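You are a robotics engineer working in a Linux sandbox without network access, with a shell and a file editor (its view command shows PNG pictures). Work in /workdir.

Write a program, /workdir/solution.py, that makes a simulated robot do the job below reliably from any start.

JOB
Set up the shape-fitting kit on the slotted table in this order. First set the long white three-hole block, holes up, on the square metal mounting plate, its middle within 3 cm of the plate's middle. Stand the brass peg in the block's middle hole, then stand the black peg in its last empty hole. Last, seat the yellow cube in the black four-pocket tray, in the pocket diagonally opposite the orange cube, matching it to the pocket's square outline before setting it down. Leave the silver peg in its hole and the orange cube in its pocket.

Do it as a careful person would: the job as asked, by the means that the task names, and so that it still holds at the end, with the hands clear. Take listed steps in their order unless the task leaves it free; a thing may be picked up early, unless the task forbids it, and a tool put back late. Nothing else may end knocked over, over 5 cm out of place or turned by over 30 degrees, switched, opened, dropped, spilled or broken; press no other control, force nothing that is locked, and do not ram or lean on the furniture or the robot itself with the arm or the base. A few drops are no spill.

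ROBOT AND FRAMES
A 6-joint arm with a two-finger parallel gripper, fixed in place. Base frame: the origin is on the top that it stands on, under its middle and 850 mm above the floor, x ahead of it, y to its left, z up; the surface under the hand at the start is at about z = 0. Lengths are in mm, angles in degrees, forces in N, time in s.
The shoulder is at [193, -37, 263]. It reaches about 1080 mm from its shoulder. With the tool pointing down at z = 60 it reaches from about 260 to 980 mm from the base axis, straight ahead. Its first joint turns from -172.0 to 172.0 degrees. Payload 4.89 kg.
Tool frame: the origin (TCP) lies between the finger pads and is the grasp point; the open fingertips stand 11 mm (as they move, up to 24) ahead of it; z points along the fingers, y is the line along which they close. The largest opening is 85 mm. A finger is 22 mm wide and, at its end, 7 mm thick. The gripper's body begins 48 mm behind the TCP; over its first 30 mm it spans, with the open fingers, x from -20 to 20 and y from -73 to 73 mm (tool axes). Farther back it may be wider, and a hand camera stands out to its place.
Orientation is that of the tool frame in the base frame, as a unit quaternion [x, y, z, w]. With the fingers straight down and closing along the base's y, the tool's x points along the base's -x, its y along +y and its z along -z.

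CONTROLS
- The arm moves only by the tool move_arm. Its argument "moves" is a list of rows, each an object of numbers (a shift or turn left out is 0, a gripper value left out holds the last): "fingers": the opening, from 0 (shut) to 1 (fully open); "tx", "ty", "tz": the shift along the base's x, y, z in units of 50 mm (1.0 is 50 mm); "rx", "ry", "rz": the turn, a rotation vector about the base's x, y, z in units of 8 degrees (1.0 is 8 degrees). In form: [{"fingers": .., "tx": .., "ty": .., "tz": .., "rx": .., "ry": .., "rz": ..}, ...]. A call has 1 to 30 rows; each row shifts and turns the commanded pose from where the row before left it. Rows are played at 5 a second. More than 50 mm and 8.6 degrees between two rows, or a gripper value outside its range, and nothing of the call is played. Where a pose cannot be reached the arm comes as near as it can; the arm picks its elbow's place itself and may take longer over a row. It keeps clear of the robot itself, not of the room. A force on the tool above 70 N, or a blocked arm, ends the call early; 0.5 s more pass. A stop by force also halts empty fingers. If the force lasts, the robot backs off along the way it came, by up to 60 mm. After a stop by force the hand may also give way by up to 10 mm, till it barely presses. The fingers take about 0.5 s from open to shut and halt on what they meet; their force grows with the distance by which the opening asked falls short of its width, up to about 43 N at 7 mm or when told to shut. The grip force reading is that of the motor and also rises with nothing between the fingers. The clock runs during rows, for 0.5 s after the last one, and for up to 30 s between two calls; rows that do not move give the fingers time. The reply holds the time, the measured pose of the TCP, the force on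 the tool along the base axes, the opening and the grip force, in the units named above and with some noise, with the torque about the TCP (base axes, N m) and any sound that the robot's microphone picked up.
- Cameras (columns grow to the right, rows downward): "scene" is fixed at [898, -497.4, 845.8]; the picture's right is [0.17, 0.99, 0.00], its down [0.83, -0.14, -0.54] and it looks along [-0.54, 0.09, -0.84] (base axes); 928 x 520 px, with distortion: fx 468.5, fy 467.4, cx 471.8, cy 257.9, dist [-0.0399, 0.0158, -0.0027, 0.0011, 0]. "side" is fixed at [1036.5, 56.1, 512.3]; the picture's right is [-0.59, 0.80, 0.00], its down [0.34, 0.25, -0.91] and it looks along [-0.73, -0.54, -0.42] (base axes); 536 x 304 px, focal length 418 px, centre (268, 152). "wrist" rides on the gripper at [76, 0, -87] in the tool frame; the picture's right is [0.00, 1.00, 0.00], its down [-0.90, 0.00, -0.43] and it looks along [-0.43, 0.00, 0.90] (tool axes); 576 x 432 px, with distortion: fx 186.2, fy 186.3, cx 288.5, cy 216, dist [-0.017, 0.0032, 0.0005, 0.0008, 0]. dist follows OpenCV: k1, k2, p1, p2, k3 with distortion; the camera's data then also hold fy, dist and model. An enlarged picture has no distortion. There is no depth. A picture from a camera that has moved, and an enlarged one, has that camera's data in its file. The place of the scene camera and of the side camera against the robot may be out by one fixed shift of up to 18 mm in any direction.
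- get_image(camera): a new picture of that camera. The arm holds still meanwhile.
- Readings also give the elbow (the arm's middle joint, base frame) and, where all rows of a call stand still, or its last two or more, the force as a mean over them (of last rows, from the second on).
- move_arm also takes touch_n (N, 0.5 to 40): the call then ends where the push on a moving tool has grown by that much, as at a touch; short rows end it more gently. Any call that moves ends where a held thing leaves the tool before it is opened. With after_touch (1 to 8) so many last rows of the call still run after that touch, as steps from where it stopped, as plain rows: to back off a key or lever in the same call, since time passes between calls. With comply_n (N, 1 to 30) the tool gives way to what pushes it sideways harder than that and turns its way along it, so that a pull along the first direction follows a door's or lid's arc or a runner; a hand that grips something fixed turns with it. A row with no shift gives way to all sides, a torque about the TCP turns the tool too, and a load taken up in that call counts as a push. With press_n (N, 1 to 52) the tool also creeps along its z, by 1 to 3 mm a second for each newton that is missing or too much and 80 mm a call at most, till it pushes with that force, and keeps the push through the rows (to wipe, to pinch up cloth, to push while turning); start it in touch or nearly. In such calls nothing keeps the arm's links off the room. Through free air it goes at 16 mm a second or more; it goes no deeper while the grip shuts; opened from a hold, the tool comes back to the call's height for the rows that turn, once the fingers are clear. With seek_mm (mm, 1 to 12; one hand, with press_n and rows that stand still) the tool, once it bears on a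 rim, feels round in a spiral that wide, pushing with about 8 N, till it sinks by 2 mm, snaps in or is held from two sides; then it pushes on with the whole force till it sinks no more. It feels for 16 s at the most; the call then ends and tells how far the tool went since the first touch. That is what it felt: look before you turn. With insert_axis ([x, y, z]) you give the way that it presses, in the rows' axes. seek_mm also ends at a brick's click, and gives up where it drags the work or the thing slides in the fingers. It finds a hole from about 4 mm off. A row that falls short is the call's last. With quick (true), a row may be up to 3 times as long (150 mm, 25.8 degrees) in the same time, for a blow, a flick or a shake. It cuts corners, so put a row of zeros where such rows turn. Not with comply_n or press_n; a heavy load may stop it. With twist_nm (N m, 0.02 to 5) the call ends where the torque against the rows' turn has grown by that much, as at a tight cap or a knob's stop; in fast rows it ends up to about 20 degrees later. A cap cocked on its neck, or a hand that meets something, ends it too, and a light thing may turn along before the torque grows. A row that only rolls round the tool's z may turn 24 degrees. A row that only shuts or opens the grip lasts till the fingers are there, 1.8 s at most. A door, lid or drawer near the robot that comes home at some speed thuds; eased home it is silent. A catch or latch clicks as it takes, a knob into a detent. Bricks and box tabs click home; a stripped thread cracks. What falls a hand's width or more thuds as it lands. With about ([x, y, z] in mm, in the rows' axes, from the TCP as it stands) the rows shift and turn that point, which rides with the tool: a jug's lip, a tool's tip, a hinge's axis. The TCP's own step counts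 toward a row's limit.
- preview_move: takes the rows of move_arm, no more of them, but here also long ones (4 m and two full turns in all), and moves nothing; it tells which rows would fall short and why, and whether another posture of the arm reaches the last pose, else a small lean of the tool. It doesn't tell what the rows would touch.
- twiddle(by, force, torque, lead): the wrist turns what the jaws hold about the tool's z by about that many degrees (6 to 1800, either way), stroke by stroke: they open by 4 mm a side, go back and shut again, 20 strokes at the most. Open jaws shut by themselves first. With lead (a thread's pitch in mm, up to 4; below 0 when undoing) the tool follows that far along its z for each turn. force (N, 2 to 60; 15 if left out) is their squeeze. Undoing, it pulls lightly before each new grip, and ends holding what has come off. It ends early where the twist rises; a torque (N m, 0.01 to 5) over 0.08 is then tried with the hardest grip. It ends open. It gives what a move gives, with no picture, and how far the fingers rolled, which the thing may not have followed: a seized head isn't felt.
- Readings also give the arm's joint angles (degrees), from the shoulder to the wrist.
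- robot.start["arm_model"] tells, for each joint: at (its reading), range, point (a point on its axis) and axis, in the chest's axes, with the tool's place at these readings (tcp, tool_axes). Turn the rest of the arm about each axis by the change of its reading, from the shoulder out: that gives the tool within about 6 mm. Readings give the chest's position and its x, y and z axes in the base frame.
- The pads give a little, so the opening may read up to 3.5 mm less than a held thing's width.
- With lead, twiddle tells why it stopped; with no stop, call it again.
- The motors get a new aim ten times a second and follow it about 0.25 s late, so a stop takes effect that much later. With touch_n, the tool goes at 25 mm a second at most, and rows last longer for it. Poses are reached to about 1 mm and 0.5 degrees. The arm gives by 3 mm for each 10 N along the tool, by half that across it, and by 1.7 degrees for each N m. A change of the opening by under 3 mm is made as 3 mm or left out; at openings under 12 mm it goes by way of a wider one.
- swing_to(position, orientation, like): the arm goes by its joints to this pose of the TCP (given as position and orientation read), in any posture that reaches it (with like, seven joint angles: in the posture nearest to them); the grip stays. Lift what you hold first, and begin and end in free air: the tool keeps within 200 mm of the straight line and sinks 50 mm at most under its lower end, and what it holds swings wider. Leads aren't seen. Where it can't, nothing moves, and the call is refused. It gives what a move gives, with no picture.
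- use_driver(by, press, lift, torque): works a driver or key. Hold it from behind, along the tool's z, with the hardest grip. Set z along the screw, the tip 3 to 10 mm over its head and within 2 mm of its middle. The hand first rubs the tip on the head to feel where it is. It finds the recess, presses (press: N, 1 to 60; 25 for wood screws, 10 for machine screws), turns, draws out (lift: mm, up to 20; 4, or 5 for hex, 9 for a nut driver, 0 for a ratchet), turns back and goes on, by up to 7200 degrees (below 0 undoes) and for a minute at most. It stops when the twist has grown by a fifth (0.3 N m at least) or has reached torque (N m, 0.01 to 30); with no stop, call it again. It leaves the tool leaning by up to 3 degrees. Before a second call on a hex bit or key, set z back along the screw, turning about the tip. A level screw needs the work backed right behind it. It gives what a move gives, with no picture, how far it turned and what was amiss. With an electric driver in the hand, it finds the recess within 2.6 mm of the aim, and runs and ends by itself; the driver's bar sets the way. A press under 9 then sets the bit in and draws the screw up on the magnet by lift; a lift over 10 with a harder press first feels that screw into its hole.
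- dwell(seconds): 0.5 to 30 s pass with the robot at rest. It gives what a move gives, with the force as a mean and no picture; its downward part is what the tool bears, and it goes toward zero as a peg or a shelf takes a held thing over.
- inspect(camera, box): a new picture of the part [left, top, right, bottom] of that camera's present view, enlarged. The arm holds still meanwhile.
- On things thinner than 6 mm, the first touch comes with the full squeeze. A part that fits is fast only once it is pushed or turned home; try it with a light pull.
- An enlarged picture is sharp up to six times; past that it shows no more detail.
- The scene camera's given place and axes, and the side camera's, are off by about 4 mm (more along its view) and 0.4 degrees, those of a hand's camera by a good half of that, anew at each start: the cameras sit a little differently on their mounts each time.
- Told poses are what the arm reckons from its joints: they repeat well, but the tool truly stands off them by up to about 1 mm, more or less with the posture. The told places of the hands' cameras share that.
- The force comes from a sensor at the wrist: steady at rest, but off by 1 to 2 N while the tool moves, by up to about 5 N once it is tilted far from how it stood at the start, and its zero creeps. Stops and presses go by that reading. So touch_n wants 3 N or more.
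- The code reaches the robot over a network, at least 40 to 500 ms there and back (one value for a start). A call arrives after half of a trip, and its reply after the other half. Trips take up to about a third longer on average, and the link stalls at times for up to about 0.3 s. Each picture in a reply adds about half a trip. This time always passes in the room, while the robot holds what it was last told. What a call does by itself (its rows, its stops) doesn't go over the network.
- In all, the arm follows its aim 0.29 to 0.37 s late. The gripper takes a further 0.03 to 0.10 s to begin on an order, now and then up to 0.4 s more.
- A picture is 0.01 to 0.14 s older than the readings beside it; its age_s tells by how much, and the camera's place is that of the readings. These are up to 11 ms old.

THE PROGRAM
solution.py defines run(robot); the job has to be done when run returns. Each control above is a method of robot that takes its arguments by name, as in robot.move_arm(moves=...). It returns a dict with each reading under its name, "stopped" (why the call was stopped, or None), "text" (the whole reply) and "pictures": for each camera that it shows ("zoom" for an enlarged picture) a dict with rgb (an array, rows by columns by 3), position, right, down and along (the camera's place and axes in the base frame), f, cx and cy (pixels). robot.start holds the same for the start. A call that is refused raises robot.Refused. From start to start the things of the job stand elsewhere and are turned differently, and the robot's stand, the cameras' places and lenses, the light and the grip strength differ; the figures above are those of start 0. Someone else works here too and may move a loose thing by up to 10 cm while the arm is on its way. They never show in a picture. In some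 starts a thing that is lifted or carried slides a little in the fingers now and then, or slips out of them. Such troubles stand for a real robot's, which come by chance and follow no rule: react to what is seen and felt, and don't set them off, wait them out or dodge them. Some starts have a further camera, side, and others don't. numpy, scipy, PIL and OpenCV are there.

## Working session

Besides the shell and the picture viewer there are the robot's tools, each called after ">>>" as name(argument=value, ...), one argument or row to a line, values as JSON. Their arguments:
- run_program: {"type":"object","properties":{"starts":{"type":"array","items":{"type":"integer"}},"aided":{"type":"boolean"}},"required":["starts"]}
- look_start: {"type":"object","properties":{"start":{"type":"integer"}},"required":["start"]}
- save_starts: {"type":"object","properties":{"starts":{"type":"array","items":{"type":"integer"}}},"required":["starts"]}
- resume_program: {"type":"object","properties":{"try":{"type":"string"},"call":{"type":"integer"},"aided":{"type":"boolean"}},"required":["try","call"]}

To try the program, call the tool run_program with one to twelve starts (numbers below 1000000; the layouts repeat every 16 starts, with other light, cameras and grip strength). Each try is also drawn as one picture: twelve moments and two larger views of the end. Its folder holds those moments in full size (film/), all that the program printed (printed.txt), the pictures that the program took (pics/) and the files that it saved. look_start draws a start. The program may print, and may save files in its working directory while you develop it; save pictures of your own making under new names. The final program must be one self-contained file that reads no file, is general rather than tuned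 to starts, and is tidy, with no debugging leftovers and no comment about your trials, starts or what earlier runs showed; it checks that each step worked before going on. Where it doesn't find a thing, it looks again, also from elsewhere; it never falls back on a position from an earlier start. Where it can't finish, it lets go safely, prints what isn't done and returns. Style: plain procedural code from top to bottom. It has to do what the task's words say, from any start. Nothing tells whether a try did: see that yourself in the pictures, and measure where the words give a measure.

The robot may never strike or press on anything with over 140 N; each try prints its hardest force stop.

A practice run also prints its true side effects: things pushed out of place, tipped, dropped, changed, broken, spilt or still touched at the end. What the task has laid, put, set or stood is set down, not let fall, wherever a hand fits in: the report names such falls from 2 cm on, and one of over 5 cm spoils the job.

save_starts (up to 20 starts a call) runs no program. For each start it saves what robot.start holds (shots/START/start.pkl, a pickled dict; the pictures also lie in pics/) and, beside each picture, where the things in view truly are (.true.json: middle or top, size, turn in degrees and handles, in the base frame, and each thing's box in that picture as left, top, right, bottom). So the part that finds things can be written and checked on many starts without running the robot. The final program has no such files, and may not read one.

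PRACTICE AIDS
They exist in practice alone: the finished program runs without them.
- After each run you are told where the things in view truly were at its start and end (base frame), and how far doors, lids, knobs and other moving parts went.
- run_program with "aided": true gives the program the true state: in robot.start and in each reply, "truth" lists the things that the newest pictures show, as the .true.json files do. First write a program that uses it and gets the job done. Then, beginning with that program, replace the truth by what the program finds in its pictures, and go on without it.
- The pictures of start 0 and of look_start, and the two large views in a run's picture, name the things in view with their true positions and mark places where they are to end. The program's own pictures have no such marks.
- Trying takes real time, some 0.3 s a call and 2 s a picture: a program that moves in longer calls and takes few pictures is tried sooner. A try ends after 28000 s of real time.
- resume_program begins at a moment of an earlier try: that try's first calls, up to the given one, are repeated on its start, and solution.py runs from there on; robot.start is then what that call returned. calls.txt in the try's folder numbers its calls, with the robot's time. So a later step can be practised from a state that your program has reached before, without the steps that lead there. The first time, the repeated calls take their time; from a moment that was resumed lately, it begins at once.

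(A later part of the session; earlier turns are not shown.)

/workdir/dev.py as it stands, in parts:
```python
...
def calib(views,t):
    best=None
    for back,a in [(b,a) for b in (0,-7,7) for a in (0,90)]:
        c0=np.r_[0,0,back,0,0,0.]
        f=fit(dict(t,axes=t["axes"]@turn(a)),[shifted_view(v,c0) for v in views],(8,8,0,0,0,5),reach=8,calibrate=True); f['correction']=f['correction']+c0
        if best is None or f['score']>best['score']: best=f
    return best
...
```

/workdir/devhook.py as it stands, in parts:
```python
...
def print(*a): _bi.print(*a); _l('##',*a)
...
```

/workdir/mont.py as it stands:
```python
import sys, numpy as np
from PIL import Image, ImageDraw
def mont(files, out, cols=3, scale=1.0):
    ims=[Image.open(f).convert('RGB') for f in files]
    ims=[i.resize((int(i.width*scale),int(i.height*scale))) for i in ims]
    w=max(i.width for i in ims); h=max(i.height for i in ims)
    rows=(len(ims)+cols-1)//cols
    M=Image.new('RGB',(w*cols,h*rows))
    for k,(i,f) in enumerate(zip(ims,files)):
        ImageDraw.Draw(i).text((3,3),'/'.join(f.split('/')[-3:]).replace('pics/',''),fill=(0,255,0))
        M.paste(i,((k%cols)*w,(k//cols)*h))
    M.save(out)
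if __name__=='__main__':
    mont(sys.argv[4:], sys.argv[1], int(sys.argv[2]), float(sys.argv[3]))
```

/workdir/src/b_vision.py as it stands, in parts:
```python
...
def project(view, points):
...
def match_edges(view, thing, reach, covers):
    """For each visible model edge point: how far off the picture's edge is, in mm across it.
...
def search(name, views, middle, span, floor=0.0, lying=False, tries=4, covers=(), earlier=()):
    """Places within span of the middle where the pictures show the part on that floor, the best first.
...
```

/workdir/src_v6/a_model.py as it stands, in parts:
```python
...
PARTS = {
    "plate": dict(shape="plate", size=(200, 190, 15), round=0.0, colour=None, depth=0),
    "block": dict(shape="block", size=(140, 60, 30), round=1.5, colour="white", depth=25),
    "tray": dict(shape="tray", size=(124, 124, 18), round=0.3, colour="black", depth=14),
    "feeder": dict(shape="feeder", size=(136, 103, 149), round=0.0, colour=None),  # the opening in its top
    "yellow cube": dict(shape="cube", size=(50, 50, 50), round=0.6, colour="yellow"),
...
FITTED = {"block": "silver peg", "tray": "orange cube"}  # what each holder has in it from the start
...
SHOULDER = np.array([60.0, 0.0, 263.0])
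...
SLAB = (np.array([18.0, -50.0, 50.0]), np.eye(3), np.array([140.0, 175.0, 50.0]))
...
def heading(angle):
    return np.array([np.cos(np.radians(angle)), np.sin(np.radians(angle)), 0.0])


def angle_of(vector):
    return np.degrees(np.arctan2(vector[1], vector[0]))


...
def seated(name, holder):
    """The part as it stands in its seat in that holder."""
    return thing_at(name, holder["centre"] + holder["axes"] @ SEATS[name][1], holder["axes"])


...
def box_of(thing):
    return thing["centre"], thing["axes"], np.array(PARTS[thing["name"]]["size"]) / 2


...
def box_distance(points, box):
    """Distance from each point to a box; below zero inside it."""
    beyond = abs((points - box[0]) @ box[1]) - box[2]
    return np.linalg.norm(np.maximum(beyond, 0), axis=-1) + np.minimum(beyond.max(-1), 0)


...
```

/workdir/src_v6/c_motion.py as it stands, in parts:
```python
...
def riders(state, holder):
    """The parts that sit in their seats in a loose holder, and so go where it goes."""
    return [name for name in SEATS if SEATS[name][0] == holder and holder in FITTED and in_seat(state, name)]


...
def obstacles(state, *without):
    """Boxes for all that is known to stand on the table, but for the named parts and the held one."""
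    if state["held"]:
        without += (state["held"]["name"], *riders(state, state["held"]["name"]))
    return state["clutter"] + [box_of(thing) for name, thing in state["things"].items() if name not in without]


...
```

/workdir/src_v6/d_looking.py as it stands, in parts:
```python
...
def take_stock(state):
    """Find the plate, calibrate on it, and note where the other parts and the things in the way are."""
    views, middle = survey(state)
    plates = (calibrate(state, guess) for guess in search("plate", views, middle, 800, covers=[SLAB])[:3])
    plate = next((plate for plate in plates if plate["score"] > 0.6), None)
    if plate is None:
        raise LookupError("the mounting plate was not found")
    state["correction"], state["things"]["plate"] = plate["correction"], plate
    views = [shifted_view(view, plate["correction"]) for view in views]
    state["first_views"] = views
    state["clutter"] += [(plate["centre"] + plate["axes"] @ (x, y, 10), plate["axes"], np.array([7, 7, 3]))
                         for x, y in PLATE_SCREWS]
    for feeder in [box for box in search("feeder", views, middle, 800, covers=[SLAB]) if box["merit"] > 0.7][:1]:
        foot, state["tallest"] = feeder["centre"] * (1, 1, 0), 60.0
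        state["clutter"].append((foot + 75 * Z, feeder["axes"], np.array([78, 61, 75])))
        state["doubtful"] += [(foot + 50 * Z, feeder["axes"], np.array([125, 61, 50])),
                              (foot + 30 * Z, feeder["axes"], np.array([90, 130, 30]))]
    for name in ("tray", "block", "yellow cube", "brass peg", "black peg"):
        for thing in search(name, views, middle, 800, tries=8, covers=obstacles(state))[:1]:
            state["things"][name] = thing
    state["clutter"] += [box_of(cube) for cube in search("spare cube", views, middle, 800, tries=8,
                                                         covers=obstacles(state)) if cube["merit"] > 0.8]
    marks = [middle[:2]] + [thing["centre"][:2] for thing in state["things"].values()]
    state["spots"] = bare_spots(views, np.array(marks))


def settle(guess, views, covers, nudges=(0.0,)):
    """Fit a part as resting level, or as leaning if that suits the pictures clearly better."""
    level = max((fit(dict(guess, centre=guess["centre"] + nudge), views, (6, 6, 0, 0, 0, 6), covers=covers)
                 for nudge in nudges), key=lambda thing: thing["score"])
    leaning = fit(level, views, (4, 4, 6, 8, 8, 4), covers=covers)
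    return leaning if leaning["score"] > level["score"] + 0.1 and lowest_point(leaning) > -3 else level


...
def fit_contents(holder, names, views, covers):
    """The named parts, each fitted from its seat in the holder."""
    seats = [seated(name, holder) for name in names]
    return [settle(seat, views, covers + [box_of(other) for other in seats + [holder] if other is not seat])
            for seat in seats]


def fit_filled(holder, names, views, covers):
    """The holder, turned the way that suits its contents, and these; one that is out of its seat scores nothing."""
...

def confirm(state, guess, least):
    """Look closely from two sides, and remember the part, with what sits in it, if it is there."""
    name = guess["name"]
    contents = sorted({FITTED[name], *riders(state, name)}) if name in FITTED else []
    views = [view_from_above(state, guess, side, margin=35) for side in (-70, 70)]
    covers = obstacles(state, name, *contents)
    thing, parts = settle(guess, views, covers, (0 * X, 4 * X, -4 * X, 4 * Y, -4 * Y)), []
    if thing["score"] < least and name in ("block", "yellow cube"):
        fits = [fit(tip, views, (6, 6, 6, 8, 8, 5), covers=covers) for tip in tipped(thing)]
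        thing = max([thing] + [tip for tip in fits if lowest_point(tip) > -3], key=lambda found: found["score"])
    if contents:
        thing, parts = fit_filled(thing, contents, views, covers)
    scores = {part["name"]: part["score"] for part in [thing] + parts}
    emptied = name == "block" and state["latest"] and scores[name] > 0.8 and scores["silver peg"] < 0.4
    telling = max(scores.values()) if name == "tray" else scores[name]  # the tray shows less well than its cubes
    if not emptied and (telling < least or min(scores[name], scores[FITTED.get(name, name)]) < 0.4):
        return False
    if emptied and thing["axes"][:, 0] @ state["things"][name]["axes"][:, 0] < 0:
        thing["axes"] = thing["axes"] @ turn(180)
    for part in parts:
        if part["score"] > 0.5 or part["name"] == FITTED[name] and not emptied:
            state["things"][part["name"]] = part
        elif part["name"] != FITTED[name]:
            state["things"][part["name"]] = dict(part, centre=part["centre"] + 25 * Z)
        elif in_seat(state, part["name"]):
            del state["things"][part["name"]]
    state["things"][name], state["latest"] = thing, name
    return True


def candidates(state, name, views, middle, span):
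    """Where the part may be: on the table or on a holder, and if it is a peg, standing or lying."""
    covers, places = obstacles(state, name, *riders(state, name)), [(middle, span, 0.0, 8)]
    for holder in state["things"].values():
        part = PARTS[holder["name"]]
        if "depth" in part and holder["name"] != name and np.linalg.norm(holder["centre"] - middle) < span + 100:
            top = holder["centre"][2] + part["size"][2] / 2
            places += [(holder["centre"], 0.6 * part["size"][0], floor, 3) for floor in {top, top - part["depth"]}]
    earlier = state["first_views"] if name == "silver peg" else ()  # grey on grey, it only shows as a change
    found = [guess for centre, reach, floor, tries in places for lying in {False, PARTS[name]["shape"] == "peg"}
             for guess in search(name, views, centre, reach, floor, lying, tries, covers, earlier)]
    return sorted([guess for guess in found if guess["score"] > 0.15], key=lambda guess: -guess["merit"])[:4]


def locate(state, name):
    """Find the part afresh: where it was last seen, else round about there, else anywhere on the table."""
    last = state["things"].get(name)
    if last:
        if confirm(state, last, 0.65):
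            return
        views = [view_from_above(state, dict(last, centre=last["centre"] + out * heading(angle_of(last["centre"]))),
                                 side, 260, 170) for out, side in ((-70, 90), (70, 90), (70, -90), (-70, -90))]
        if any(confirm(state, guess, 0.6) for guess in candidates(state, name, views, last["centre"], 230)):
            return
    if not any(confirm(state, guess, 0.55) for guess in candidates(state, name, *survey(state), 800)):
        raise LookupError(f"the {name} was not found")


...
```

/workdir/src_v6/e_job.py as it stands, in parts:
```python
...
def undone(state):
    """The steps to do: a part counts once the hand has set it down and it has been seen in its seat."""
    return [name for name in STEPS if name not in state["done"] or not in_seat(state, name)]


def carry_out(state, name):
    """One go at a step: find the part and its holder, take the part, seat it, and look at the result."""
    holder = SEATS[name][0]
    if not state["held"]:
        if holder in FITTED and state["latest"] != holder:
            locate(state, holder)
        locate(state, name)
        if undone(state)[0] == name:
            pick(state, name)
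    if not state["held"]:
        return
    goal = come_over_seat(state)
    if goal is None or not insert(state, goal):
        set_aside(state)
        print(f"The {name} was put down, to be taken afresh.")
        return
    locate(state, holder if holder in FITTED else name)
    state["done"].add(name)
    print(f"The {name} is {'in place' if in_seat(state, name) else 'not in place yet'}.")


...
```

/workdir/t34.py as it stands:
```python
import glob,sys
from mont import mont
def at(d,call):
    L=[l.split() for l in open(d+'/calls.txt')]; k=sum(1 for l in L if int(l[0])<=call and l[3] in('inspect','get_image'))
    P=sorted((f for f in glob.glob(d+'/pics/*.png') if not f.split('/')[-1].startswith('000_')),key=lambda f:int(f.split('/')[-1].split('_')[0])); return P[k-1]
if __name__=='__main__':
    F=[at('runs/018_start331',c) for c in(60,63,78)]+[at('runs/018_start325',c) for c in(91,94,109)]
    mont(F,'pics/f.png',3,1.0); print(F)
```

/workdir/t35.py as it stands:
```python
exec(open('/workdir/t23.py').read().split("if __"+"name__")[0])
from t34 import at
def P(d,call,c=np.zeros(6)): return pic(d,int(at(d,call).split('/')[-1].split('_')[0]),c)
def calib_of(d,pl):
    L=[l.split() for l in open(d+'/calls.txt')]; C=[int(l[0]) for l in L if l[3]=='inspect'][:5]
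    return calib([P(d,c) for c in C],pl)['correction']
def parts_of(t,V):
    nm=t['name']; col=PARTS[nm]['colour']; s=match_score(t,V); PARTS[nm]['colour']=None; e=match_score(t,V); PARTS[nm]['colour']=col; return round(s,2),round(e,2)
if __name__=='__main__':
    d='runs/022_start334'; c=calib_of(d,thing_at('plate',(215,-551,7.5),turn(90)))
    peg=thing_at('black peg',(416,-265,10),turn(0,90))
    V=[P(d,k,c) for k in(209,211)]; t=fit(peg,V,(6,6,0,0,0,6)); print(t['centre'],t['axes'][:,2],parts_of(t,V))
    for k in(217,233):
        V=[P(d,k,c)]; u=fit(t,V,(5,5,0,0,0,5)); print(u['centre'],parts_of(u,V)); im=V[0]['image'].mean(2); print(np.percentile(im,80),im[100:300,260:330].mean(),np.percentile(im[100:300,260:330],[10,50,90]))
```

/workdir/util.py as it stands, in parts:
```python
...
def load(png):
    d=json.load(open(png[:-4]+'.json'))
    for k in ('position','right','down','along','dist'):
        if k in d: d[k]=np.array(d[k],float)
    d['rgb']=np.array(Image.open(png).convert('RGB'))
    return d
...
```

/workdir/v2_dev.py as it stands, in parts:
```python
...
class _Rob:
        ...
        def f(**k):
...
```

```bash
cd /workdir; cat t23.py | head -40; python3 -c "
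from t34 import *
d='runs/027_start612'
mont([at(d,c) for c in (177,179,181,183,185,187,189,191,193,195,197,199)],'pics/f.png',4,0.7)"; ls runs/027_start612; cat runs/027_start612/*.txt | grep -i truly | head
```

```text
exec(open('/workdir/t9.py').read()); exec(open('/workdir/src/c_motion.py').read()); exec(open('/workdir/src/d_looking.py').read())
np.set_printoptions(precision=1,suppress=True,linewidth=200)
def pic(d,n,corr=np.zeros(6)):
    f=glob.glob('%s/pics/%03d_*.json'%(d,n))[0]; j=json.load(open(f)); j['rgb']=np.array(Image.open(f[:-4]+'png').convert('RGB'))
    return make_view(j,corr,[])
if __name__=='__main__':
    d='runs/014_start100'
    pl=calib([pic(d,n) for n in(53,55,58,60,63)],thing_at('plate',(348,-215,7.5),turn(0))); c=pl['correction']; print(pl['score'],c)
    tray=thing_at('tray',(350,-545,9),turn(0)); ims=[]
    for a,b,names in((266,268,['orange cube']),(274,277,['orange cube']),(312,315,['orange cube','yellow cube']),(323,326,['orange cube','yellow cube']),(332,334,['orange cube','yellow cube'])):
        V_=[pic(d,n,c) for n in(a,b)]
        t=settle(tray,V_,[],(0*X,4*X,-4*X,4*Y,-4*Y)); P=fit_contents(t,names,V_,[]); t2=settle(t,V_,[box_of(p) for p in P])
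        print(a,t['score'],t['centre'],[p['score'] for p in P],t2['score'],t2['centre'])
        ims+=[draw(v,[t2],[box_of(p) for p in P]) for v in V_]
    sheet(ims[:2]+ims[4:],'pics/f.png',4,(432,324))
calls.txt
film
film.png
pics
printed.txt
solution.py
```

View /workdir/pics/f.png

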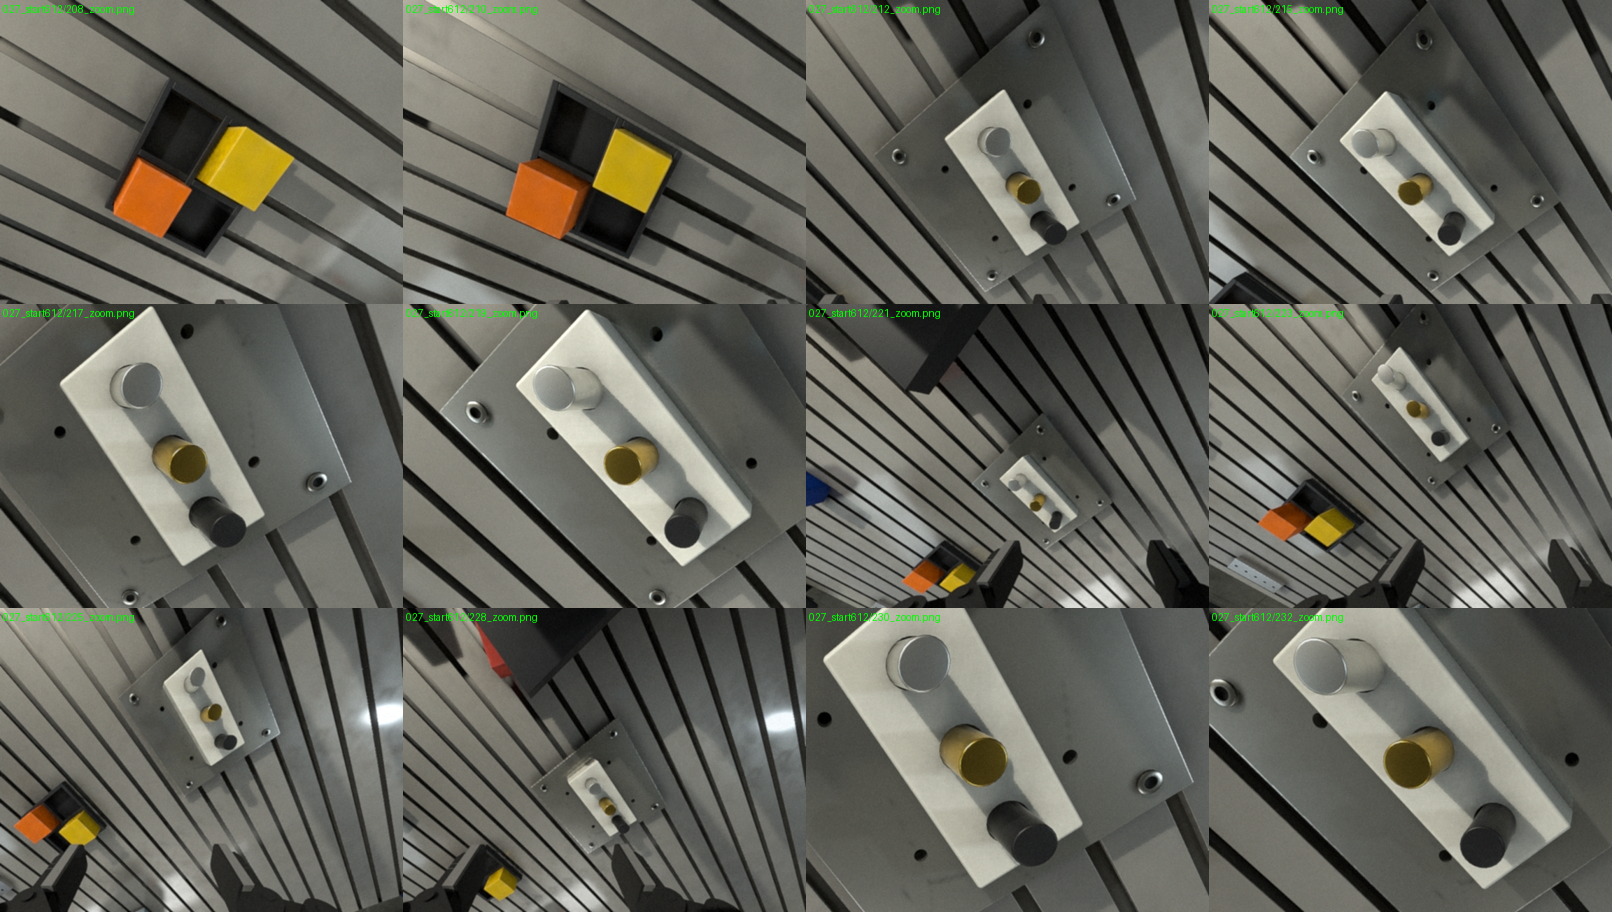

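```bash
cd /workdir; cat t9.py | head -30; cat t38.py; cut -c1-100 runs/027_start612/calls.txt | grep -n inspect | head -8; cat > t45.py <<'E'
exec(open('/workdir/t35.py').read().split("if __"+"name__")[0])
d='runs/027_start612'
V=[P(d,k) for k in(181,183)]
for v in V: print(v['eye'])
import glob
L=[l.split() for l in open(d+'/calls.txt')]; C=[int(l[0]) for l in L if l[3]=='inspect'][:5]
pl=search('plate',[P(d,c) for c in C],V[0]['eye']*(1,1,0),200)[0]; print(pl['centre'],pl['score'])
pl=calib([P(d,c) for c in C],pl); c=pl['correction']; print(pl['centre'],pl['score'],c)
V=[P(d,k,c) for k in(181,183)]
b=search('block',V,pl['centre'],60,floor=15)[0]; print(b['centre'],b['score'],angle_of(b['axes'][:,0]))
b=settle(b,V,[],(0*X,4*X,-4*X,4*Y,-4*Y))
h,parts=fit_filled(b,['black peg','brass peg','silver peg'],V,[])
print(h['centre'],h['score'],angle_of(h['axes'][:,0]),h['axes'][:,2])
for p in parts: print(p['name'],p['centre'],p['score'],np.round(p['axes'][:,2],3).tolist(),parts_of(p,V),p['centre']-seated(p['name'],h)['centre'])
pickle.dump((pl,c,h),open('s612.pkl','wb'))
E
python3 t45.py
```

```text
import sys,glob,json,pickle,numpy as np,cv2
from PIL import Image
exec(open('/workdir/dev.py').read())
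def load_run(d):
    S=pickle.load(open(d+'/shots.pkl','rb'))
    P=sorted(f for f in glob.glob(d+'/pics/*.png') if not f.split('/')[-1].startswith('000_')); P.sort(key=lambda f:int(f.split('/')[-1].split('_')[0]))
    assert len(P)==len(S),(len(P),len(S))
    return S,P
def view_of(s,p):
    rgb=np.array(Image.open(p).convert('RGB')); v=s['view']
    w=make_view(dict(rgb=rgb,position=v['eye'],right=v['axes'][0],down=v['axes'][1],along=v['axes'][2],f=v['focal'][0],fy=v['focal'][1],cx=v['middle'][0]+.5,cy=v['middle'][1]+.5,dist=v['distortion']),np.zeros(6),v['covers'])
    return w
# replay take_stock of an unaided run from its saved pictures
exec(open('/workdir/t35.py').read().split("if __"+"name__")[0]); exec(open('/workdir/src/e_job.py').read())
def stock(d):
    L=[l.split() for l in open(d+'/calls.txt')]; G=[]
    for l in L:
        if l[3]=='inspect': break
        if l[3]=='get_image': G.append(int(l[0]))
    I=iter([int(l[0]) for l in L if l[3]=='inspect'])
    sc=json.load(open(glob.glob(d+'/pics/000_scene.json')[0])); eye,along=np.array(sc['position']),np.array(sc['along']); aim=angle_of(eye-along*eye[2]/along[2]-SHOULDER)
    g=globals(); g['survey']=lambda s:([P(d,k) for k in G],SHOULDER+450*heading(aim)); g['view_from_above']=g['take_view']=lambda *a,**k:P(d,next(I)); g['follow']=lambda *a:0; g['pose_of']=lambda s:np.zeros(5)
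    st=dict(correction=np.zeros(6),things={},clutter=[SLAB],doubtful=[],held=None,tallest=150)
    take_stock(st); return st
if __name__=='__main__':
  for d in sys.argv[1:]:
    st=stock(d); print(d,len(st['spots']),len(st['clutter']),st['tallest'],[(n[:5],t['centre'][:2].round().astype(int).tolist(),round(float(t['score']),2)) for n,t in st['things'].items()],flush=True)
    pickle.dump({k:v for k,v in st.items() if k!='first_views'},open('stock_%s.pkl'%d.split('start')[-1],'wb'))
42:42 77.0 s inspect
44:44 80.9 s inspect
46:46 84.8 s inspect
48:48 88.6 s inspect
50:50 90.3 s inspect
52:52 125.1 s inspect
54:54 127.4 s inspect
59:59 136.3 s inspect
[ 272.1 -245.2  286.7]
[ 355.9 -132.7  287.4]
[ 348.6 -217.     7.5] 0.5322299651567944
[ 348.1 -214.1    7.5] 0.805574912891986 [ 1.8  0.8  0.7 -0.  -0.  -0. ]
[ 348.8 -214.8   30. ] 0.6666666666666666 0.9634013454852932
[ 348.8 -214.8   30. ] 0.8866666666666667 0.9193344075634854 [0. 0. 1.]
black peg [ 394.3 -213.6   50. ] 0.8032786885245902 [0.0, 0.0, 1.0] (np.float64(0.57), np.float64(0.57)) [ 0.5  0.4 -0. ]
brass peg [ 349.3 -214.7   50. ] 0.5964912280701754 [0.0, 0.0, 1.0] (np.float64(0.45), np.float64(0.45)) [0.5 0.1 0. ]
silver peg [ 303.6 -215.1   50. ] 0.7777777777777778 [0.0, 0.0, 1.0] (np.float64(0.6), np.float64(0.6)) [-0.1  0.4  0. ]
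```

```bash
cd /workdir; cat > t46.py <<'E'
exec(open('/workdir/t35.py').read().split("if __"+"name__")[0])
d='runs/027_start612'
pl,c,h=pickle.load(open('s612.pkl','rb'))
ims=[]
for calls in((181,183),(185,187),(197,199)):
    V=[P(d,k,c) for k in calls]
    parts=fit_contents(h,['black peg','brass peg','silver peg'],V,[])
    p=parts[1]; cov=[box_of(x) for x in(parts[0],parts[2],h)]
    print(calls,[round(float(q['score']),2) for q in parts],p['centre'], 'alone',settle(p,V,cov,(0*X,4*X,-4*X,4*Y,-4*Y))['score'])
    for v in V:
        pts,ac,err,px,found=match_edges(v,p,1.0,cov)
        ok=found&(abs(err)<np.maximum(.7,px))
        uv=project(v,pts); m=uv.mean(0); r=int(1.0*np.ptp(uv,axis=0).max()); 
        x0,y0=(m-r*.75).astype(int); s=400/(1.5*r)
        im=cv2.warpAffine(v['image'].astype(np.uint8),np.array([[s,0,-x0*s],[0,s,-y0*s]]),(400,400),flags=cv2.INTER_CUBIC)
        for u,o,f in zip(uv,ok,found): cv2.circle(im,tuple(((u-(x0,y0))*s).astype(int).tolist()),2,(0,255,0) if o else (255,0,0) if f else (0,0,255),-1)
        ims.append(im); print(len(pts),ok.mean(),found.mean(),np.median(px))
Image.fromarray(np.vstack([np.hstack(ims[0::2]),np.hstack(ims[1::2])])).save('pics/f.png')
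E
python3 t46.py
```

```text
(181, 183) [0.8, 0.6, 0.78] [ 349.3 -214.7   50. ] alone 0.5964912280701754
56 0.5 0.8928571428571429 0.5425569567617259
58 0.6896551724137931 0.8448275862068966 0.5455355460258191
(185, 187) [0.88, 0.85, 0.79] [ 348.6 -214.6   50. ] alone 0.8571428571428571
56 0.9285714285714286 0.9821428571428571 0.3510325988989316
56 0.7678571428571429 0.8928571428571429 0.35363004215778815
(197, 199) [0.87, 0.76, 0.83] [ 349.1 -215.3   50. ] alone 0.7589285714285714
54 0.5555555555555556 0.6851851851851852 0.28031993796557764
58 0.9482758620689655 0.9482758620689655 0.28074413831670875
```

View /workdir/pics/f.png

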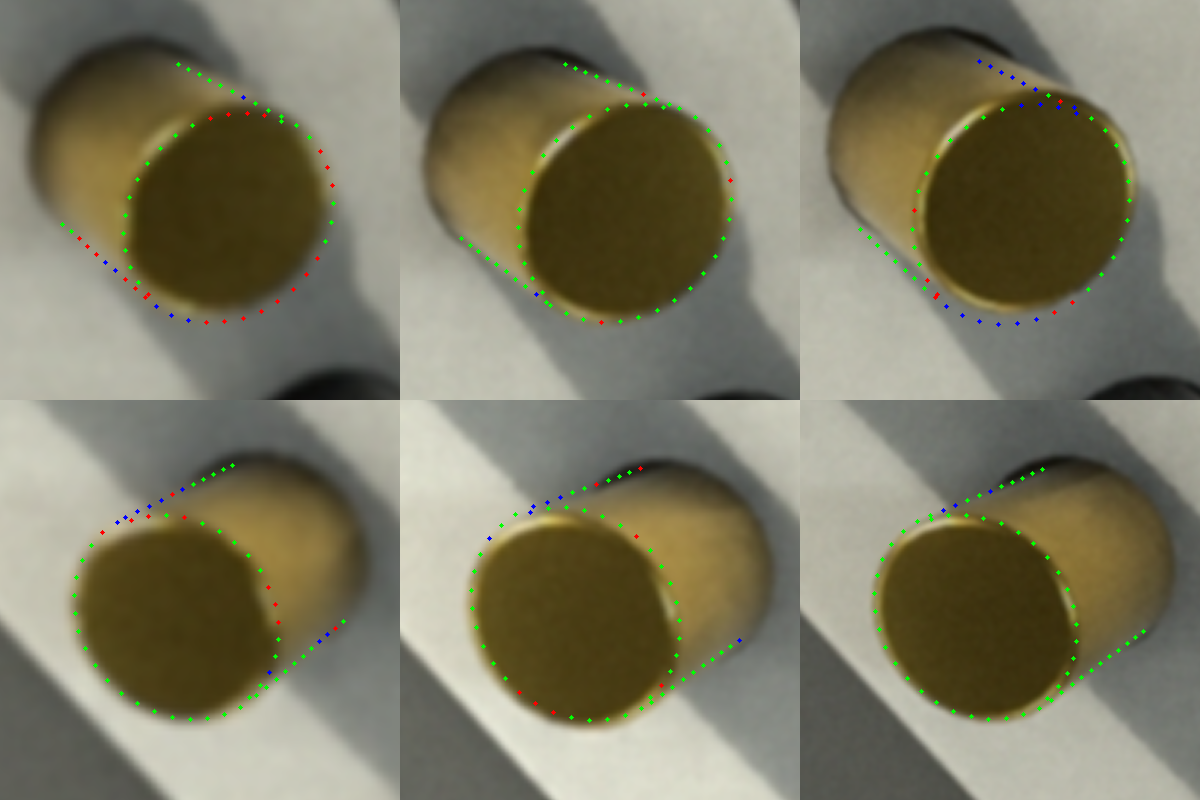

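```bash
cd /workdir; awk '$1>238{printf "%s:%s ", $1, substr($4,1,4)}' runs/027_start612/calls.txt; echo; python3 -c "
from t34 import *
d='runs/027_start612'
C=[int(l.split()[0]) for l in open(d+'/calls.txt') if l.split()[3]=='inspect' and int(l.split()[0])>238]
print(C)
mont([at(d,c) for c in C[:24]],'pics/f.png',6,0.45)"
```

```text
239:get_ 240:move 241:get_ 242:move 243:get_ 244:move 245:get_ 246:move 247:get_ 248:move 249:get_ 250:move 251:get_ 252:move 253:get_ 254:move 255:get_ 256:move 257:insp 258:move 259:insp 260:move 261:insp 262:move 263:insp 264:move 265:insp 266:move 267:insp 268:move 269:insp 270:move 271:insp 272:move 273:insp 274:move 275:insp 276:move 277:insp 278:move 279:insp 280:move 281:get_ 282:move 283:get_ 284:move 285:get_ 286:move 287:get_ 288:move 289:get_ 290:move 291:get_ 292:move 293:get_ 294:move 295:get_ 296:move 297:get_ 298:move 299:get_ 300:move 301:get_ 302:move 303:get_ 304:move 305:get_ 306:move 307:get_ 308:move 309:get_ 310:move 311:get_ 312:move 313:get_ 314:move 315:get_ 316:move 317:get_ 318:move 319:get_ 320:move 321:insp 322:move 323:insp 324:prev 325:move 326:move 327:move 328:insp 329:move 330:move 331:insp 332:move 333:move 334:insp 335:move 336:insp 337:move 338:insp 339:move 340:insp 341:prev 342:move 343:move 344:move 345:move 346:insp 347:move 348:move 349:insp 350:move 351:move 352:move 353:insp 354:move 355:insp 356:move 357:insp 358:move 359:insp 360:move 361:insp 362:move 363:insp 364:move 365:insp 366:move 367:insp 368:move 
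[257, 259, 261, 263, 265, 267, 269, 271, 273, 275, 277, 279, 321, 323, 328, 331, 334, 336, 338, 340, 346, 349, 353, 355, 357, 359, 361, 363, 365, 367]
```

View /workdir/pics/f.png

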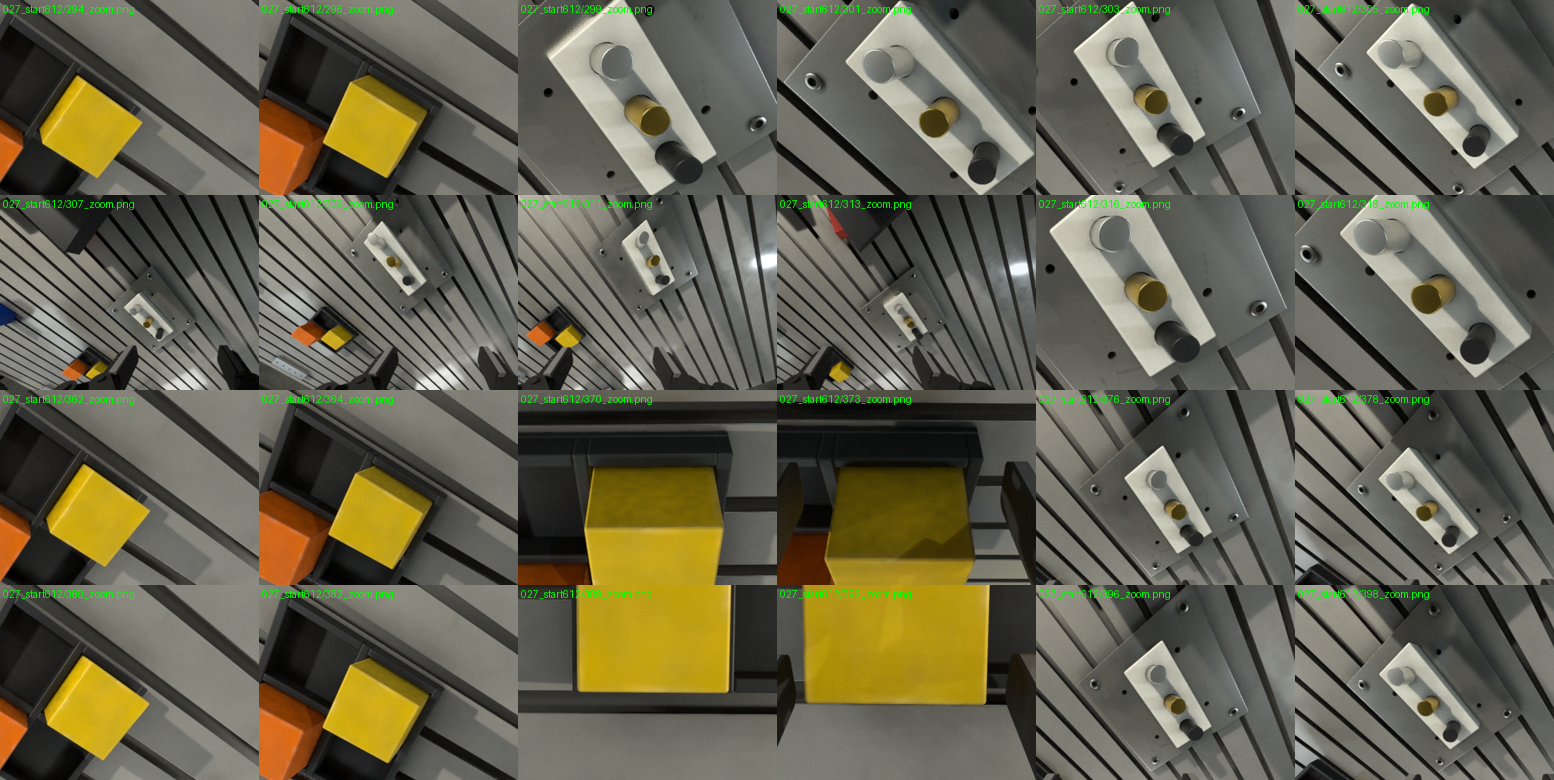

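```bash
cd /workdir; cat > t47.py <<'E'
exec(open('/workdir/t35.py').read().split("if __"+"name__")[0])
d='runs/027_start612'
pl,c,h=pickle.load(open('s612.pkl','rb'))
V=[P(d,k,c) for k in(177,179)]
tr=search('tray',V,(V[0]['eye']+V[1]['eye'])/2*(1,1,0),150,tries=8)[0]; tr,cubes=fit_filled(settle(tr,V,[],(0*X,4*X,-4*X,4*Y,-4*Y)),['orange cube','yellow cube'],V,[]); print(tr['centre'],tr['score'],[(q['centre'],q['score']) for q in cubes])
T={t['name']:t for t in [pl,h,tr]+cubes+[seated(n,h) for n in('silver peg','black peg')]}
st=dict(things=T,clutter=[SLAB],held=None,first_views=[])
pickle.dump(st,open('s612b.pkl','wb'))
for calls in (range(201,256,2),range(281,320,2)):
  S=[P(d,k,c) for k in calls]
  for g in candidates(st,'brass peg',S,SHOULDER+450*heading(-55),800): print(g['centre'],g['axes'][:,2],round(g['score'],2),round(g['merit'],2))
  g=candidates(st,'brass peg',S,SHOULDER+450*heading(-55),800)[0]
  V=[P(d,k,c) for k in(calls[-1]+2,calls[-1]+4)]
  t=settle(g,V,obstacles(st,'brass peg'),(0*X,4*X,-4*X,4*Y,-4*Y)); print('->',t['centre'],t['axes'][:,2],t['score'],[len(match_edges(v,t,1.0,obstacles(st,'brass peg'))[0]) for v in V],min(box_distance(t['centre'],b) for b in obstacles(st,'brass peg')))
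E
python3 t47.py
```

```text
[ 350.6 -544.4    9. ] 0.5816618911174785 [(array([ 321.4, -573.9,   29. ]), np.float64(0.7727272727272727)), (array([ 379.6, -514. ,   30.6]), np.float64(0.8425925925925926))]
[ 381.5 -486.4   28. ] [ 1.  0. -0.] 0.26 0.52
[ 357.  -510.1   28. ] [-0.3  1.   0. ] 0.25 0.51
[ 329.7 -214.8   55. ] [ 1.  -0.1  0. ] 0.19 0.47
-> [ 383.  -489.8   28. ] [ 1.  0. -0.] 0.39610927152317876 [72, 79] -0.9117445445531089
[ 378.  -488.7   28. ] [ 1.  0. -0.] 0.32 0.63
[ 362.1 -515.8   28. ] [-0.1  1.  -0. ] 0.36 0.62
[ 350.  -212.4   75. ] [0. 0. 1.] 0.3 0.55
[ 355.7 -212.4   55. ] [1. 0. 0.] 0.19 0.5
-> [ 376.9 -492.    24.4] [1. 0. 0.] 0.6709677419354839 [73, 82] -3.0603178601296115
```

```bash
cd /workdir; python3 - <<'E'
p='src/d_looking.py'; s=open(p).read()
s=s.replace('''def confirm(state, guess, least):
''','''def mistaken(state, thing):
    """Whether the thing lies within another part of its colour, whose edges have then been taken for it."""
    colour = PARTS[thing["name"]]["colour"]
    return any(colour and PARTS[name]["colour"] == colour and box_distance(thing["centre"], box_of(other)) < 7
               for name, other in state["things"].items() if name != thing["name"])


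def confirm(state, guess, least):
''')
s=s.replace('''    if not emptied and (telling < least or min(scores[name], scores[FITTED.get(name, name)]) < 0.4):
        return False
''','''    faint = telling < least or min(scores[name], scores[FITTED.get(name, name)]) < 0.4
    if faint and not emptied or mistaken(state, thing):
        return False
''')
s=s.replace('''    state["things"][name], state["latest"] = thing, name
    return True
''','''    state["things"][name] = thing
    for part in parts:
        if part["name"] != FITTED[name] and part["score"] <= 0.5:  # a closer look may yet show it in its seat
            confirm(state, seated(part["name"], thing), 0.5)
    state["latest"] = name
    return True
''')
old=s[s.index('def candidates('):s.index('def locate(')]
new='''def candidates(state, name, views, middle, span):
    """Where the part may be: on the table, on a holder or in one, and if it is a peg, standing or lying."""
    own = (name, *riders(state, name))
    places = [(middle, span, 0.0, 8, obstacles(state, *own))]
    for holder in state["things"].values():
        part = PARTS[holder["name"]]
        if "depth" in part and holder["name"] != name and np.linalg.norm(holder["centre"] - middle) < span + 100:
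            top = holder["centre"][2] + part["size"][2] / 2
            places += [(holder["centre"], 0.6 * part["size"][0], floor, 3, obstacles(state, *own, holder["name"]))
                       for floor in {top, top - part["depth"]}]
    earlier = state["first_views"] if name == "silver peg" else ()  # grey on grey, it only shows as a change
    found = [guess for centre, reach, floor, tries, covers in places
             for lying in {False, PARTS[name]["shape"] == "peg"}
             for guess in search(name, views, centre, reach, floor, lying, tries, covers, earlier)
             if guess["score"] > 0.15 and not mistaken(state, guess)]
    return sorted(found, key=lambda guess: -guess["merit"])[:4]


'''
s=s.replace(old,new); open(p,'w').write(s)
p='src/e_job.py'; s=open(p).read()
s=s.replace("if undone(state)[0] == name:","if undone(state)[:1] == [name]:"); open(p,'w').write(s)
E
cat build.sh; cat devhook.py; cat > t48.py <<'E'
exec(open('/workdir/t35.py').read().split("if __"+"name__")[0])
d='runs/027_start612'
pl,c,h=pickle.load(open('s612.pkl','rb')); st=pickle.load(open('s612b.pkl','rb'))
for calls,mid,span in (((189,191,193,195),h['centre'],230),(range(201,256,2),SHOULDER+450*heading(-55),800),(range(281,320,2),SHOULDER+450*heading(-55),800)):
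  S=[P(d,k,c) for k in calls]
  for nm in('brass peg','black peg','yellow cube'):
    s2=dict(st,things=dict(st['things'],**{'brass peg':seated('brass peg',h)})); 
    print(nm,[(g['centre'].round().tolist(),round(g['axes'][2,2]),round(g['score'],2),round(g['merit'],2)) for g in candidates(s2,nm,S,mid,span)])
E
python3 t48.py | sed 's/np.float64//g'
```

```text
#!/bin/bash
cd /workdir; cat src/*.py > solution.py; [ "$1" = final ] || cat devhook.py >> solution.py; python -m pyflakes solution.py 2>/dev/null; python -c "import ast;ast.parse(open('solution.py').read())"; wc -l solution.py


# ======== dev hook (not part of the final program)
import pickle as _pk, time as _tm, traceback as _tb, builtins as _bi
_TN={'plate':'mounting plate','block':'peg block','tray':'cube pallet','black peg':'plastic peg','silver peg':'aluminium peg','feeder':'screw feeder'}
_T={}; _log=open('log.txt','w'); _S={}; _shots=[]
def _l(*a): _bi.print('%5.0f'%_S.get('clock',0),*a,file=_log,flush=True)
def print(*a): _bi.print(*a); _l('##',*a)
np.set_printoptions(precision=1,suppress=True,linewidth=200)
class _Rob:
    def __init__(s,r): s.r=r; s.start=r.start; s.Refused=r.Refused; s.upd(r.start)
    def upd(s,x):
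        _S['clock']=x.get('clock',_S.get('clock',0))
        for t in x.get('truth',[]):
            if 'centre' in t or 'top' in t: _T[t['name']]=dict(t,c=np.array(t.get('centre',t.get('top')),float))
    def __getattr__(s,n):
        def f(**k):
            x=getattr(s.r,n)(**k); s.upd(x)
            if n=='preview_move' and 'fall short' in x['text']: _l('   preview',x['text'][:200].replace('\n',' '))
            if n=='move_arm':
                if x['stopped']: _l('   stop',x['position'],x['ft_force'],x['stopped'][:70])
                elif 'seek_mm' not in k:
                    want=np.array(_S.get('pos',s.start['position']))+50*np.array([[r.get(q,0) for q in('tx','ty','tz')] for r in k['moves']]).sum(0)
                    if np.linalg.norm(want-x['position'])>3: _l('   SHORT',want,x['position'],x['text'][:300].replace('\n',' '))
                if x.get('heard'): _l('   heard',x['heard'])
            if 'position' in x: _S['pos']=x['position']
            if n in('inspect','get_image'): _S['n']=_S.get('n',0)+1
            return x
        return f
def _err(t):
    g=_T.get(_TN.get(t['name'],t['name']))
    return '%s %s y%.0f up%.2f s%.2f'%(t['name'],t['centre'],angle_of(t['axes'][:,0]),t['axes'][2,2],t['score'])+(' ERR %s tilt%s'%(t['centre']-g['c'],g.get('tilt')) if g else '')
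def _wrap(name,after):
    f=globals()[name]
    def g(*a,**k):
        r=f(*a,**k)
        try: after(r,*a,**k)
        except Exception: _l(_tb.format_exc())
        return r
    globals()[name]=g
_wrap('calibrate',lambda r,*a:_l('calib',_err(r),r['correction'][:3],np.degrees(r['correction'][3:])*10))
_wrap('search',lambda r,n,v,m,sp,floor=0,lying=False,*a,**k:r and _l('  search',floor,lying,_err(r[0]),['%.2f'%t['merit'] for t in r[:6 if 'spare' in n else 3]]))
_wrap('settle',lambda r,*a:_S.setdefault('settle',[]).append(r))
def _conf(r,s,g,least):
    L=_S.pop('settle'); _l('confirm #%d'%_S['n'],r,_err(L[-1]),' '.join('%s%.2f'%(t['name'][:2],t['score']) for t in L[:-1]))
_wrap('confirm',_conf)
_wrap('best_pose',lambda r,s,o,*a:_l(' pose',r,None if r is None else room(r,hand_points(*a[0]),obstacles(s,*a[1:]))[:-1].min().round(1)))
_wrap('look_again',lambda r,s,n:_l(' again #%d'%_S['n'],_err(s['things'][n])))
_wrap('route',lambda r,s,g:s['held'] and _l(' route z%.0f'%min(p[2] for p in r)))
_wrap('fit',lambda r,*a,**k:_S.setdefault('fits',[]).append(r))
def _grip(r,s,v):
    p,a=hand_of(s); t=thing_at(r['name'],p+a@r['centre'],a@r['axes']); t['score']=match_score(t,[dict(v,covers=v['covers'][:-1])])
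    _l(' grip #%d'%_S['n'],r['centre'],'tilt %.1f'%upright_tilt(r),_err(t),'F',s['reading']['grip_force'])
_wrap('measure_grip',_grip)
_wrap('line_up',lambda r,s,*a:_l(' line',None if r is None else r-pose_of(s),_err(_S['fits'][-1])))
_wrap('lower',lambda r,s,*a:_l(' lower',r,pose_of(s),s['reading']['ft_force']))
_wrap('take_view',lambda r,s,*a,**k:_shots.append(dict(n=_S['n'],truth=dict(_T),things=dict(s['things']),held=s['held'],reading={q:s['reading'][q] for q in('position','orientation','finger_gap')},view=dict({q:r[q] for q in r if q not in('image','colours')}))))
_run=run
def run(robot):
    t=_tm.time(); c=_tm.process_time()
    try: _run(_Rob(robot))
    except BaseException: _l(_tb.format_exc()); raise
    finally: _l('real %.0f cpu %.0f'%(_tm.time()-t,_tm.process_time()-c)); _pk.dump(_shots,open('shots.pkl','wb'))

# ---- practice scenarios, by start number // 1000 (aided practice only)
import os as _os, re as _re
_start=int((_re.findall(r'start(\d+)',_os.getcwd()) or [0])[0]); _sc=_start//1000; _rng=np.random.default_rng(_start); _did=set()
def _once(k):
    if k in _did: return False
    _did.add(k); return True
def _fool(s,n):
    t=s['things'][n]; d=_rng.uniform(15,100)*heading(_rng.uniform(0,360)); _l('@@ belief moved',n,d)
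    remember(s,dict(t,centre=t['centre']+d,axes=turn(_rng.uniform(-20,20))@t['axes']))
def _drop(s):
    _l('@@ drop at',pose_of(s)); s['robot'].move_arm(moves=[dict(fingers=min(1,(s['reading']['finger_gap']+10)/85))]*5)
    held=s['held']; s['held']=None; lift(s,40); s['held']=dict(held,centre=held['centre']+np.array([0,0,40.])); play(s,[dict(fingers=0)]*3)
_pick,_cos=pick,come_over_seat
def pick(s,n):
    if _sc==1 and _once('p'+n): _fool(s,n)
    if _sc==3 and 'peg' in n and _once('p'+n):
        t=s['things'][n]; o=[(grasp_pose(t['centre']+12*Z,y,-45,20),0) for y in range(0,360,15)]
        take_hold(s,n,o,20); s['held']=squared(in_tool_frame(s,s['things'][n])); lift(s,45); measure_grip(s,take_view(s,[held_thing(s)]))
        H=s['things']['plate' if n=='brass peg' else 'block']; h=box_of(H)[2]; o=[]
        for k,sg in [(1,1),(1,-1)]+[(0,1),(0,-1)]*(n=='brass peg'):
            c=H['centre']+H['axes'][:,k]*sg*(h[k]+12.5)+(h[2]+14)*Z+(30*H['axes'][:,0] if n=='black peg' else 0)
            o+=[(placing_pose(s['held'],c,angle_of(H['axes'][:,1-k])+f,45),0) for f in(0,180)]
        o=[q for q,_ in o if reachable(q)]; g=unwound(max(o,key=lambda q:room(q,hand_points(20,30),obstacles(s)).min()-abs(posture(q)['roll'])/1000)); _l('@@ lay',g,room(g,hand_points(20,30),obstacles(s)).min())
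        travel(s,g); follow(s,[raised(g,20),g]); _drop(s)
    _pick(s,n)
def come_over_seat(s):
    n=s['held']['name']
    if _sc==1 and n in('brass peg','yellow cube') and _once('c'+n): _fool(s,SEATS[n][0])
    if _sc==2 and _once('c'+n):
        g=seating_pose(s,s['held'],pose_of(s)[3]) if abs(upright_tilt(s['held']))<28 else pose_of(s); g=g+np.r_[_rng.uniform(0,90 if n!='block' else 130)*heading(_rng.uniform(0,360)),0,0]
        travel(s,within_reach(g)); _drop(s)
    return _cos(s)
_cos2=come_over_seat
def come_over_seat(s):
    n=s['held']['name']
    if _sc==4 and n in('yellow cube','block') and _once('c'+n):
        g=seating_pose(s,s['held'],pose_of(s)[3]); H=s['things'][SEATS[n][0]]
        if n=='block': g=g+np.r_[H['axes'][:,_rng.integers(2)]*_rng.choice([-1,1])*_rng.uniform(85,115),0,0]
        else:
            g=best_pose(s,seatings(s),(50,64)); o=[(-_rng.uniform(8,20),0),(0,_rng.uniform(8,20)),(-50,0),(-_rng.uniform(8,16),-_rng.uniform(8,16)),(10,10),(-59,12)][_start%6]
            g=g+np.r_[H['axes']@np.r_[o,0],0,0]
        travel(s,within_reach(g))
        if n!='block': follow(s,[raised(g,30)])
        _drop(s)
    return _cos2(s)
_co=carry_out
def carry_out(s,n):
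    if _sc==5 and n=='brass peg' and _once('sv'):
        take_hold(s,'silver peg',grasps(s['things']['silver peg']),20); s['held']=squared(in_tool_frame(s,s['things']['silver peg'])); lift(s,45); measure_grip(s,take_view(s,[held_thing(s)]))
        sp=s['spots']; fr=np.min([box_distance(sp,b) for b in obstacles(s)],axis=0); c=sp[(fr>70)&(np.linalg.norm(sp-s['things']['block']['centre'],axis=1)<300)]; c=c[_rng.integers(len(c))]
        g=best_pose(s,[(placing_pose(s['held'],c+50*Z,y,-45),_rng.uniform(0,10)) for y in range(0,360,20)],(30,)); travel(s,g); follow(s,[g])
        s['held']=None; set_gap(s,40); lift(s,60); s['done'].add('silver peg'); _l('@@ silver dropped',c); locate(s,'block'); return
    _co(s,n)
_sa=set_aside
def set_aside(s):
    n=s['held']['name']; c=s['things'][n]['centre'].copy(); _sa(s); d=s['things'][n]['centre']
    _l('@@ aside',n,c,'->',d,'free %.0f'%min(box_distance(d*(1,1,0),b) for b in obstacles(s,n)),'spots',len(s['spots']),'clutter',len(s['clutter']))
_cos3=come_over_seat
def come_over_seat(s):
    n=s['held']['name']
    if _sc==6 and n=='block' and _once('c'+n):
        g=best_pose(s,seatings(s),(60,74)); rows=rows_along(s,route(s,g),20)[:12]; shut=0 if _start<6500 else 40/85
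        rows[4]['fingers']=66/85; rows[5]['fingers']=shut; r=s['reading']=s['robot'].move_arm(moves=rows[:7]); _l('@@ mid-move drop',r['finger_gap'],r['stopped'],r['position'])
        try: play(s,[dict(fingers=shut)]*2)
        finally: _l('@@ gap',s['reading']['finger_gap'],_T['aluminium peg']['c'])
    return _cos3(s)
_pick3=pick
def pick(s,n):
    if _sc==7 and 'peg' in n and _once('p'+n):
        t=s['things'][n]; o=[(grasp_pose(t['centre']+12*Z,y,-45,20),0) for y in range(0,360,15)]
        take_hold(s,n,o,20); s['held']=squared(in_tool_frame(s,s['things'][n])); lift(s,45); measure_grip(s,take_view(s,[held_thing(s)]))
        H=s['things']['plate']; h=box_of(H)[2]; o=[]
        for k,sg in [(1,1),(1,-1),(0,1),(0,-1)]:
            c=H['centre']+H['axes'][:,k]*sg*(h[k]+12)+(h[2]+14)*Z+_rng.uniform(-40,40)*H['axes'][:,1-k]
            o+=[(placing_pose(s['held'],c,angle_of(H['axes'][:,k])+f+_rng.uniform(-20,20),45),_rng.uniform(0,10)) for f in(0,180)]
        g=best_pose(s,o,(30,)); _l('@@ lay',g); travel(s,g); follow(s,[raised(g,20),g]); _drop(s)
    _pick3(s,n)
brass peg [([349.0, -214.0, 50.0], 1, (0.38), (0.89))]
black peg [([394.0, -213.0, 50.0], 1, (0.51), (0.99)), ([213.0, -215.0, 10.0], 0, (0.3), (0.64)), ([532.0, -179.0, 10.0], 0, (0.2), (0.5)), ([406.0, -316.0, 25.0], 0, (0.21), (0.48))]
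yellow cube []
brass peg [([349.0, -215.0, 50.0], 1, (0.31), (0.86)), ([330.0, -215.0, 55.0], 0, (0.19), (0.47))]
black peg [([394.0, -213.0, 50.0], 1, (0.42), (0.9)), ([-12.0, -293.0, 10.0], 0, (0.33), (0.8)), ([-0.0, -935.0, 10.0], 0, (0.4), (0.79)), ([188.0, -1015.0, 10.0], 0, (0.3), (0.7))]
yellow cube [([381.0, -515.0, 29.0], 1, (0.54), (1.13)), ([381.0, -515.0, 43.0], 1, (0.33), (0.78)), ([356.0, -514.0, 29.0], 1, (0.23), (0.47)), ([357.0, -514.0, 43.0], 1, (0.22), (0.47))]
brass peg [([350.0, -213.0, 50.0], 1, (0.37), (0.91)), ([350.0, -212.0, 75.0], 1, (0.3), (0.55)), ([356.0, -212.0, 55.0], 0, (0.19), (0.5))]
black peg [([395.0, -212.0, 50.0], 1, (0.37), (0.81)), ([385.0, -592.0, 28.0], 0, (0.48), (0.77)), ([-15.0, -292.0, 10.0], 0, (0.3), (0.76)), ([27.0, -938.0, 10.0], 0, (0.32), (0.7))]
yellow cube [([381.0, -512.0, 29.0], 1, (0.57), (1.12)), ([379.0, -513.0, 43.0], 1, (0.45), (0.84)), ([358.0, -513.0, 43.0], 1, (0.26), (0.49)), ([356.0, -512.0, 29.0], 1, (0.21), (0.4))]
```

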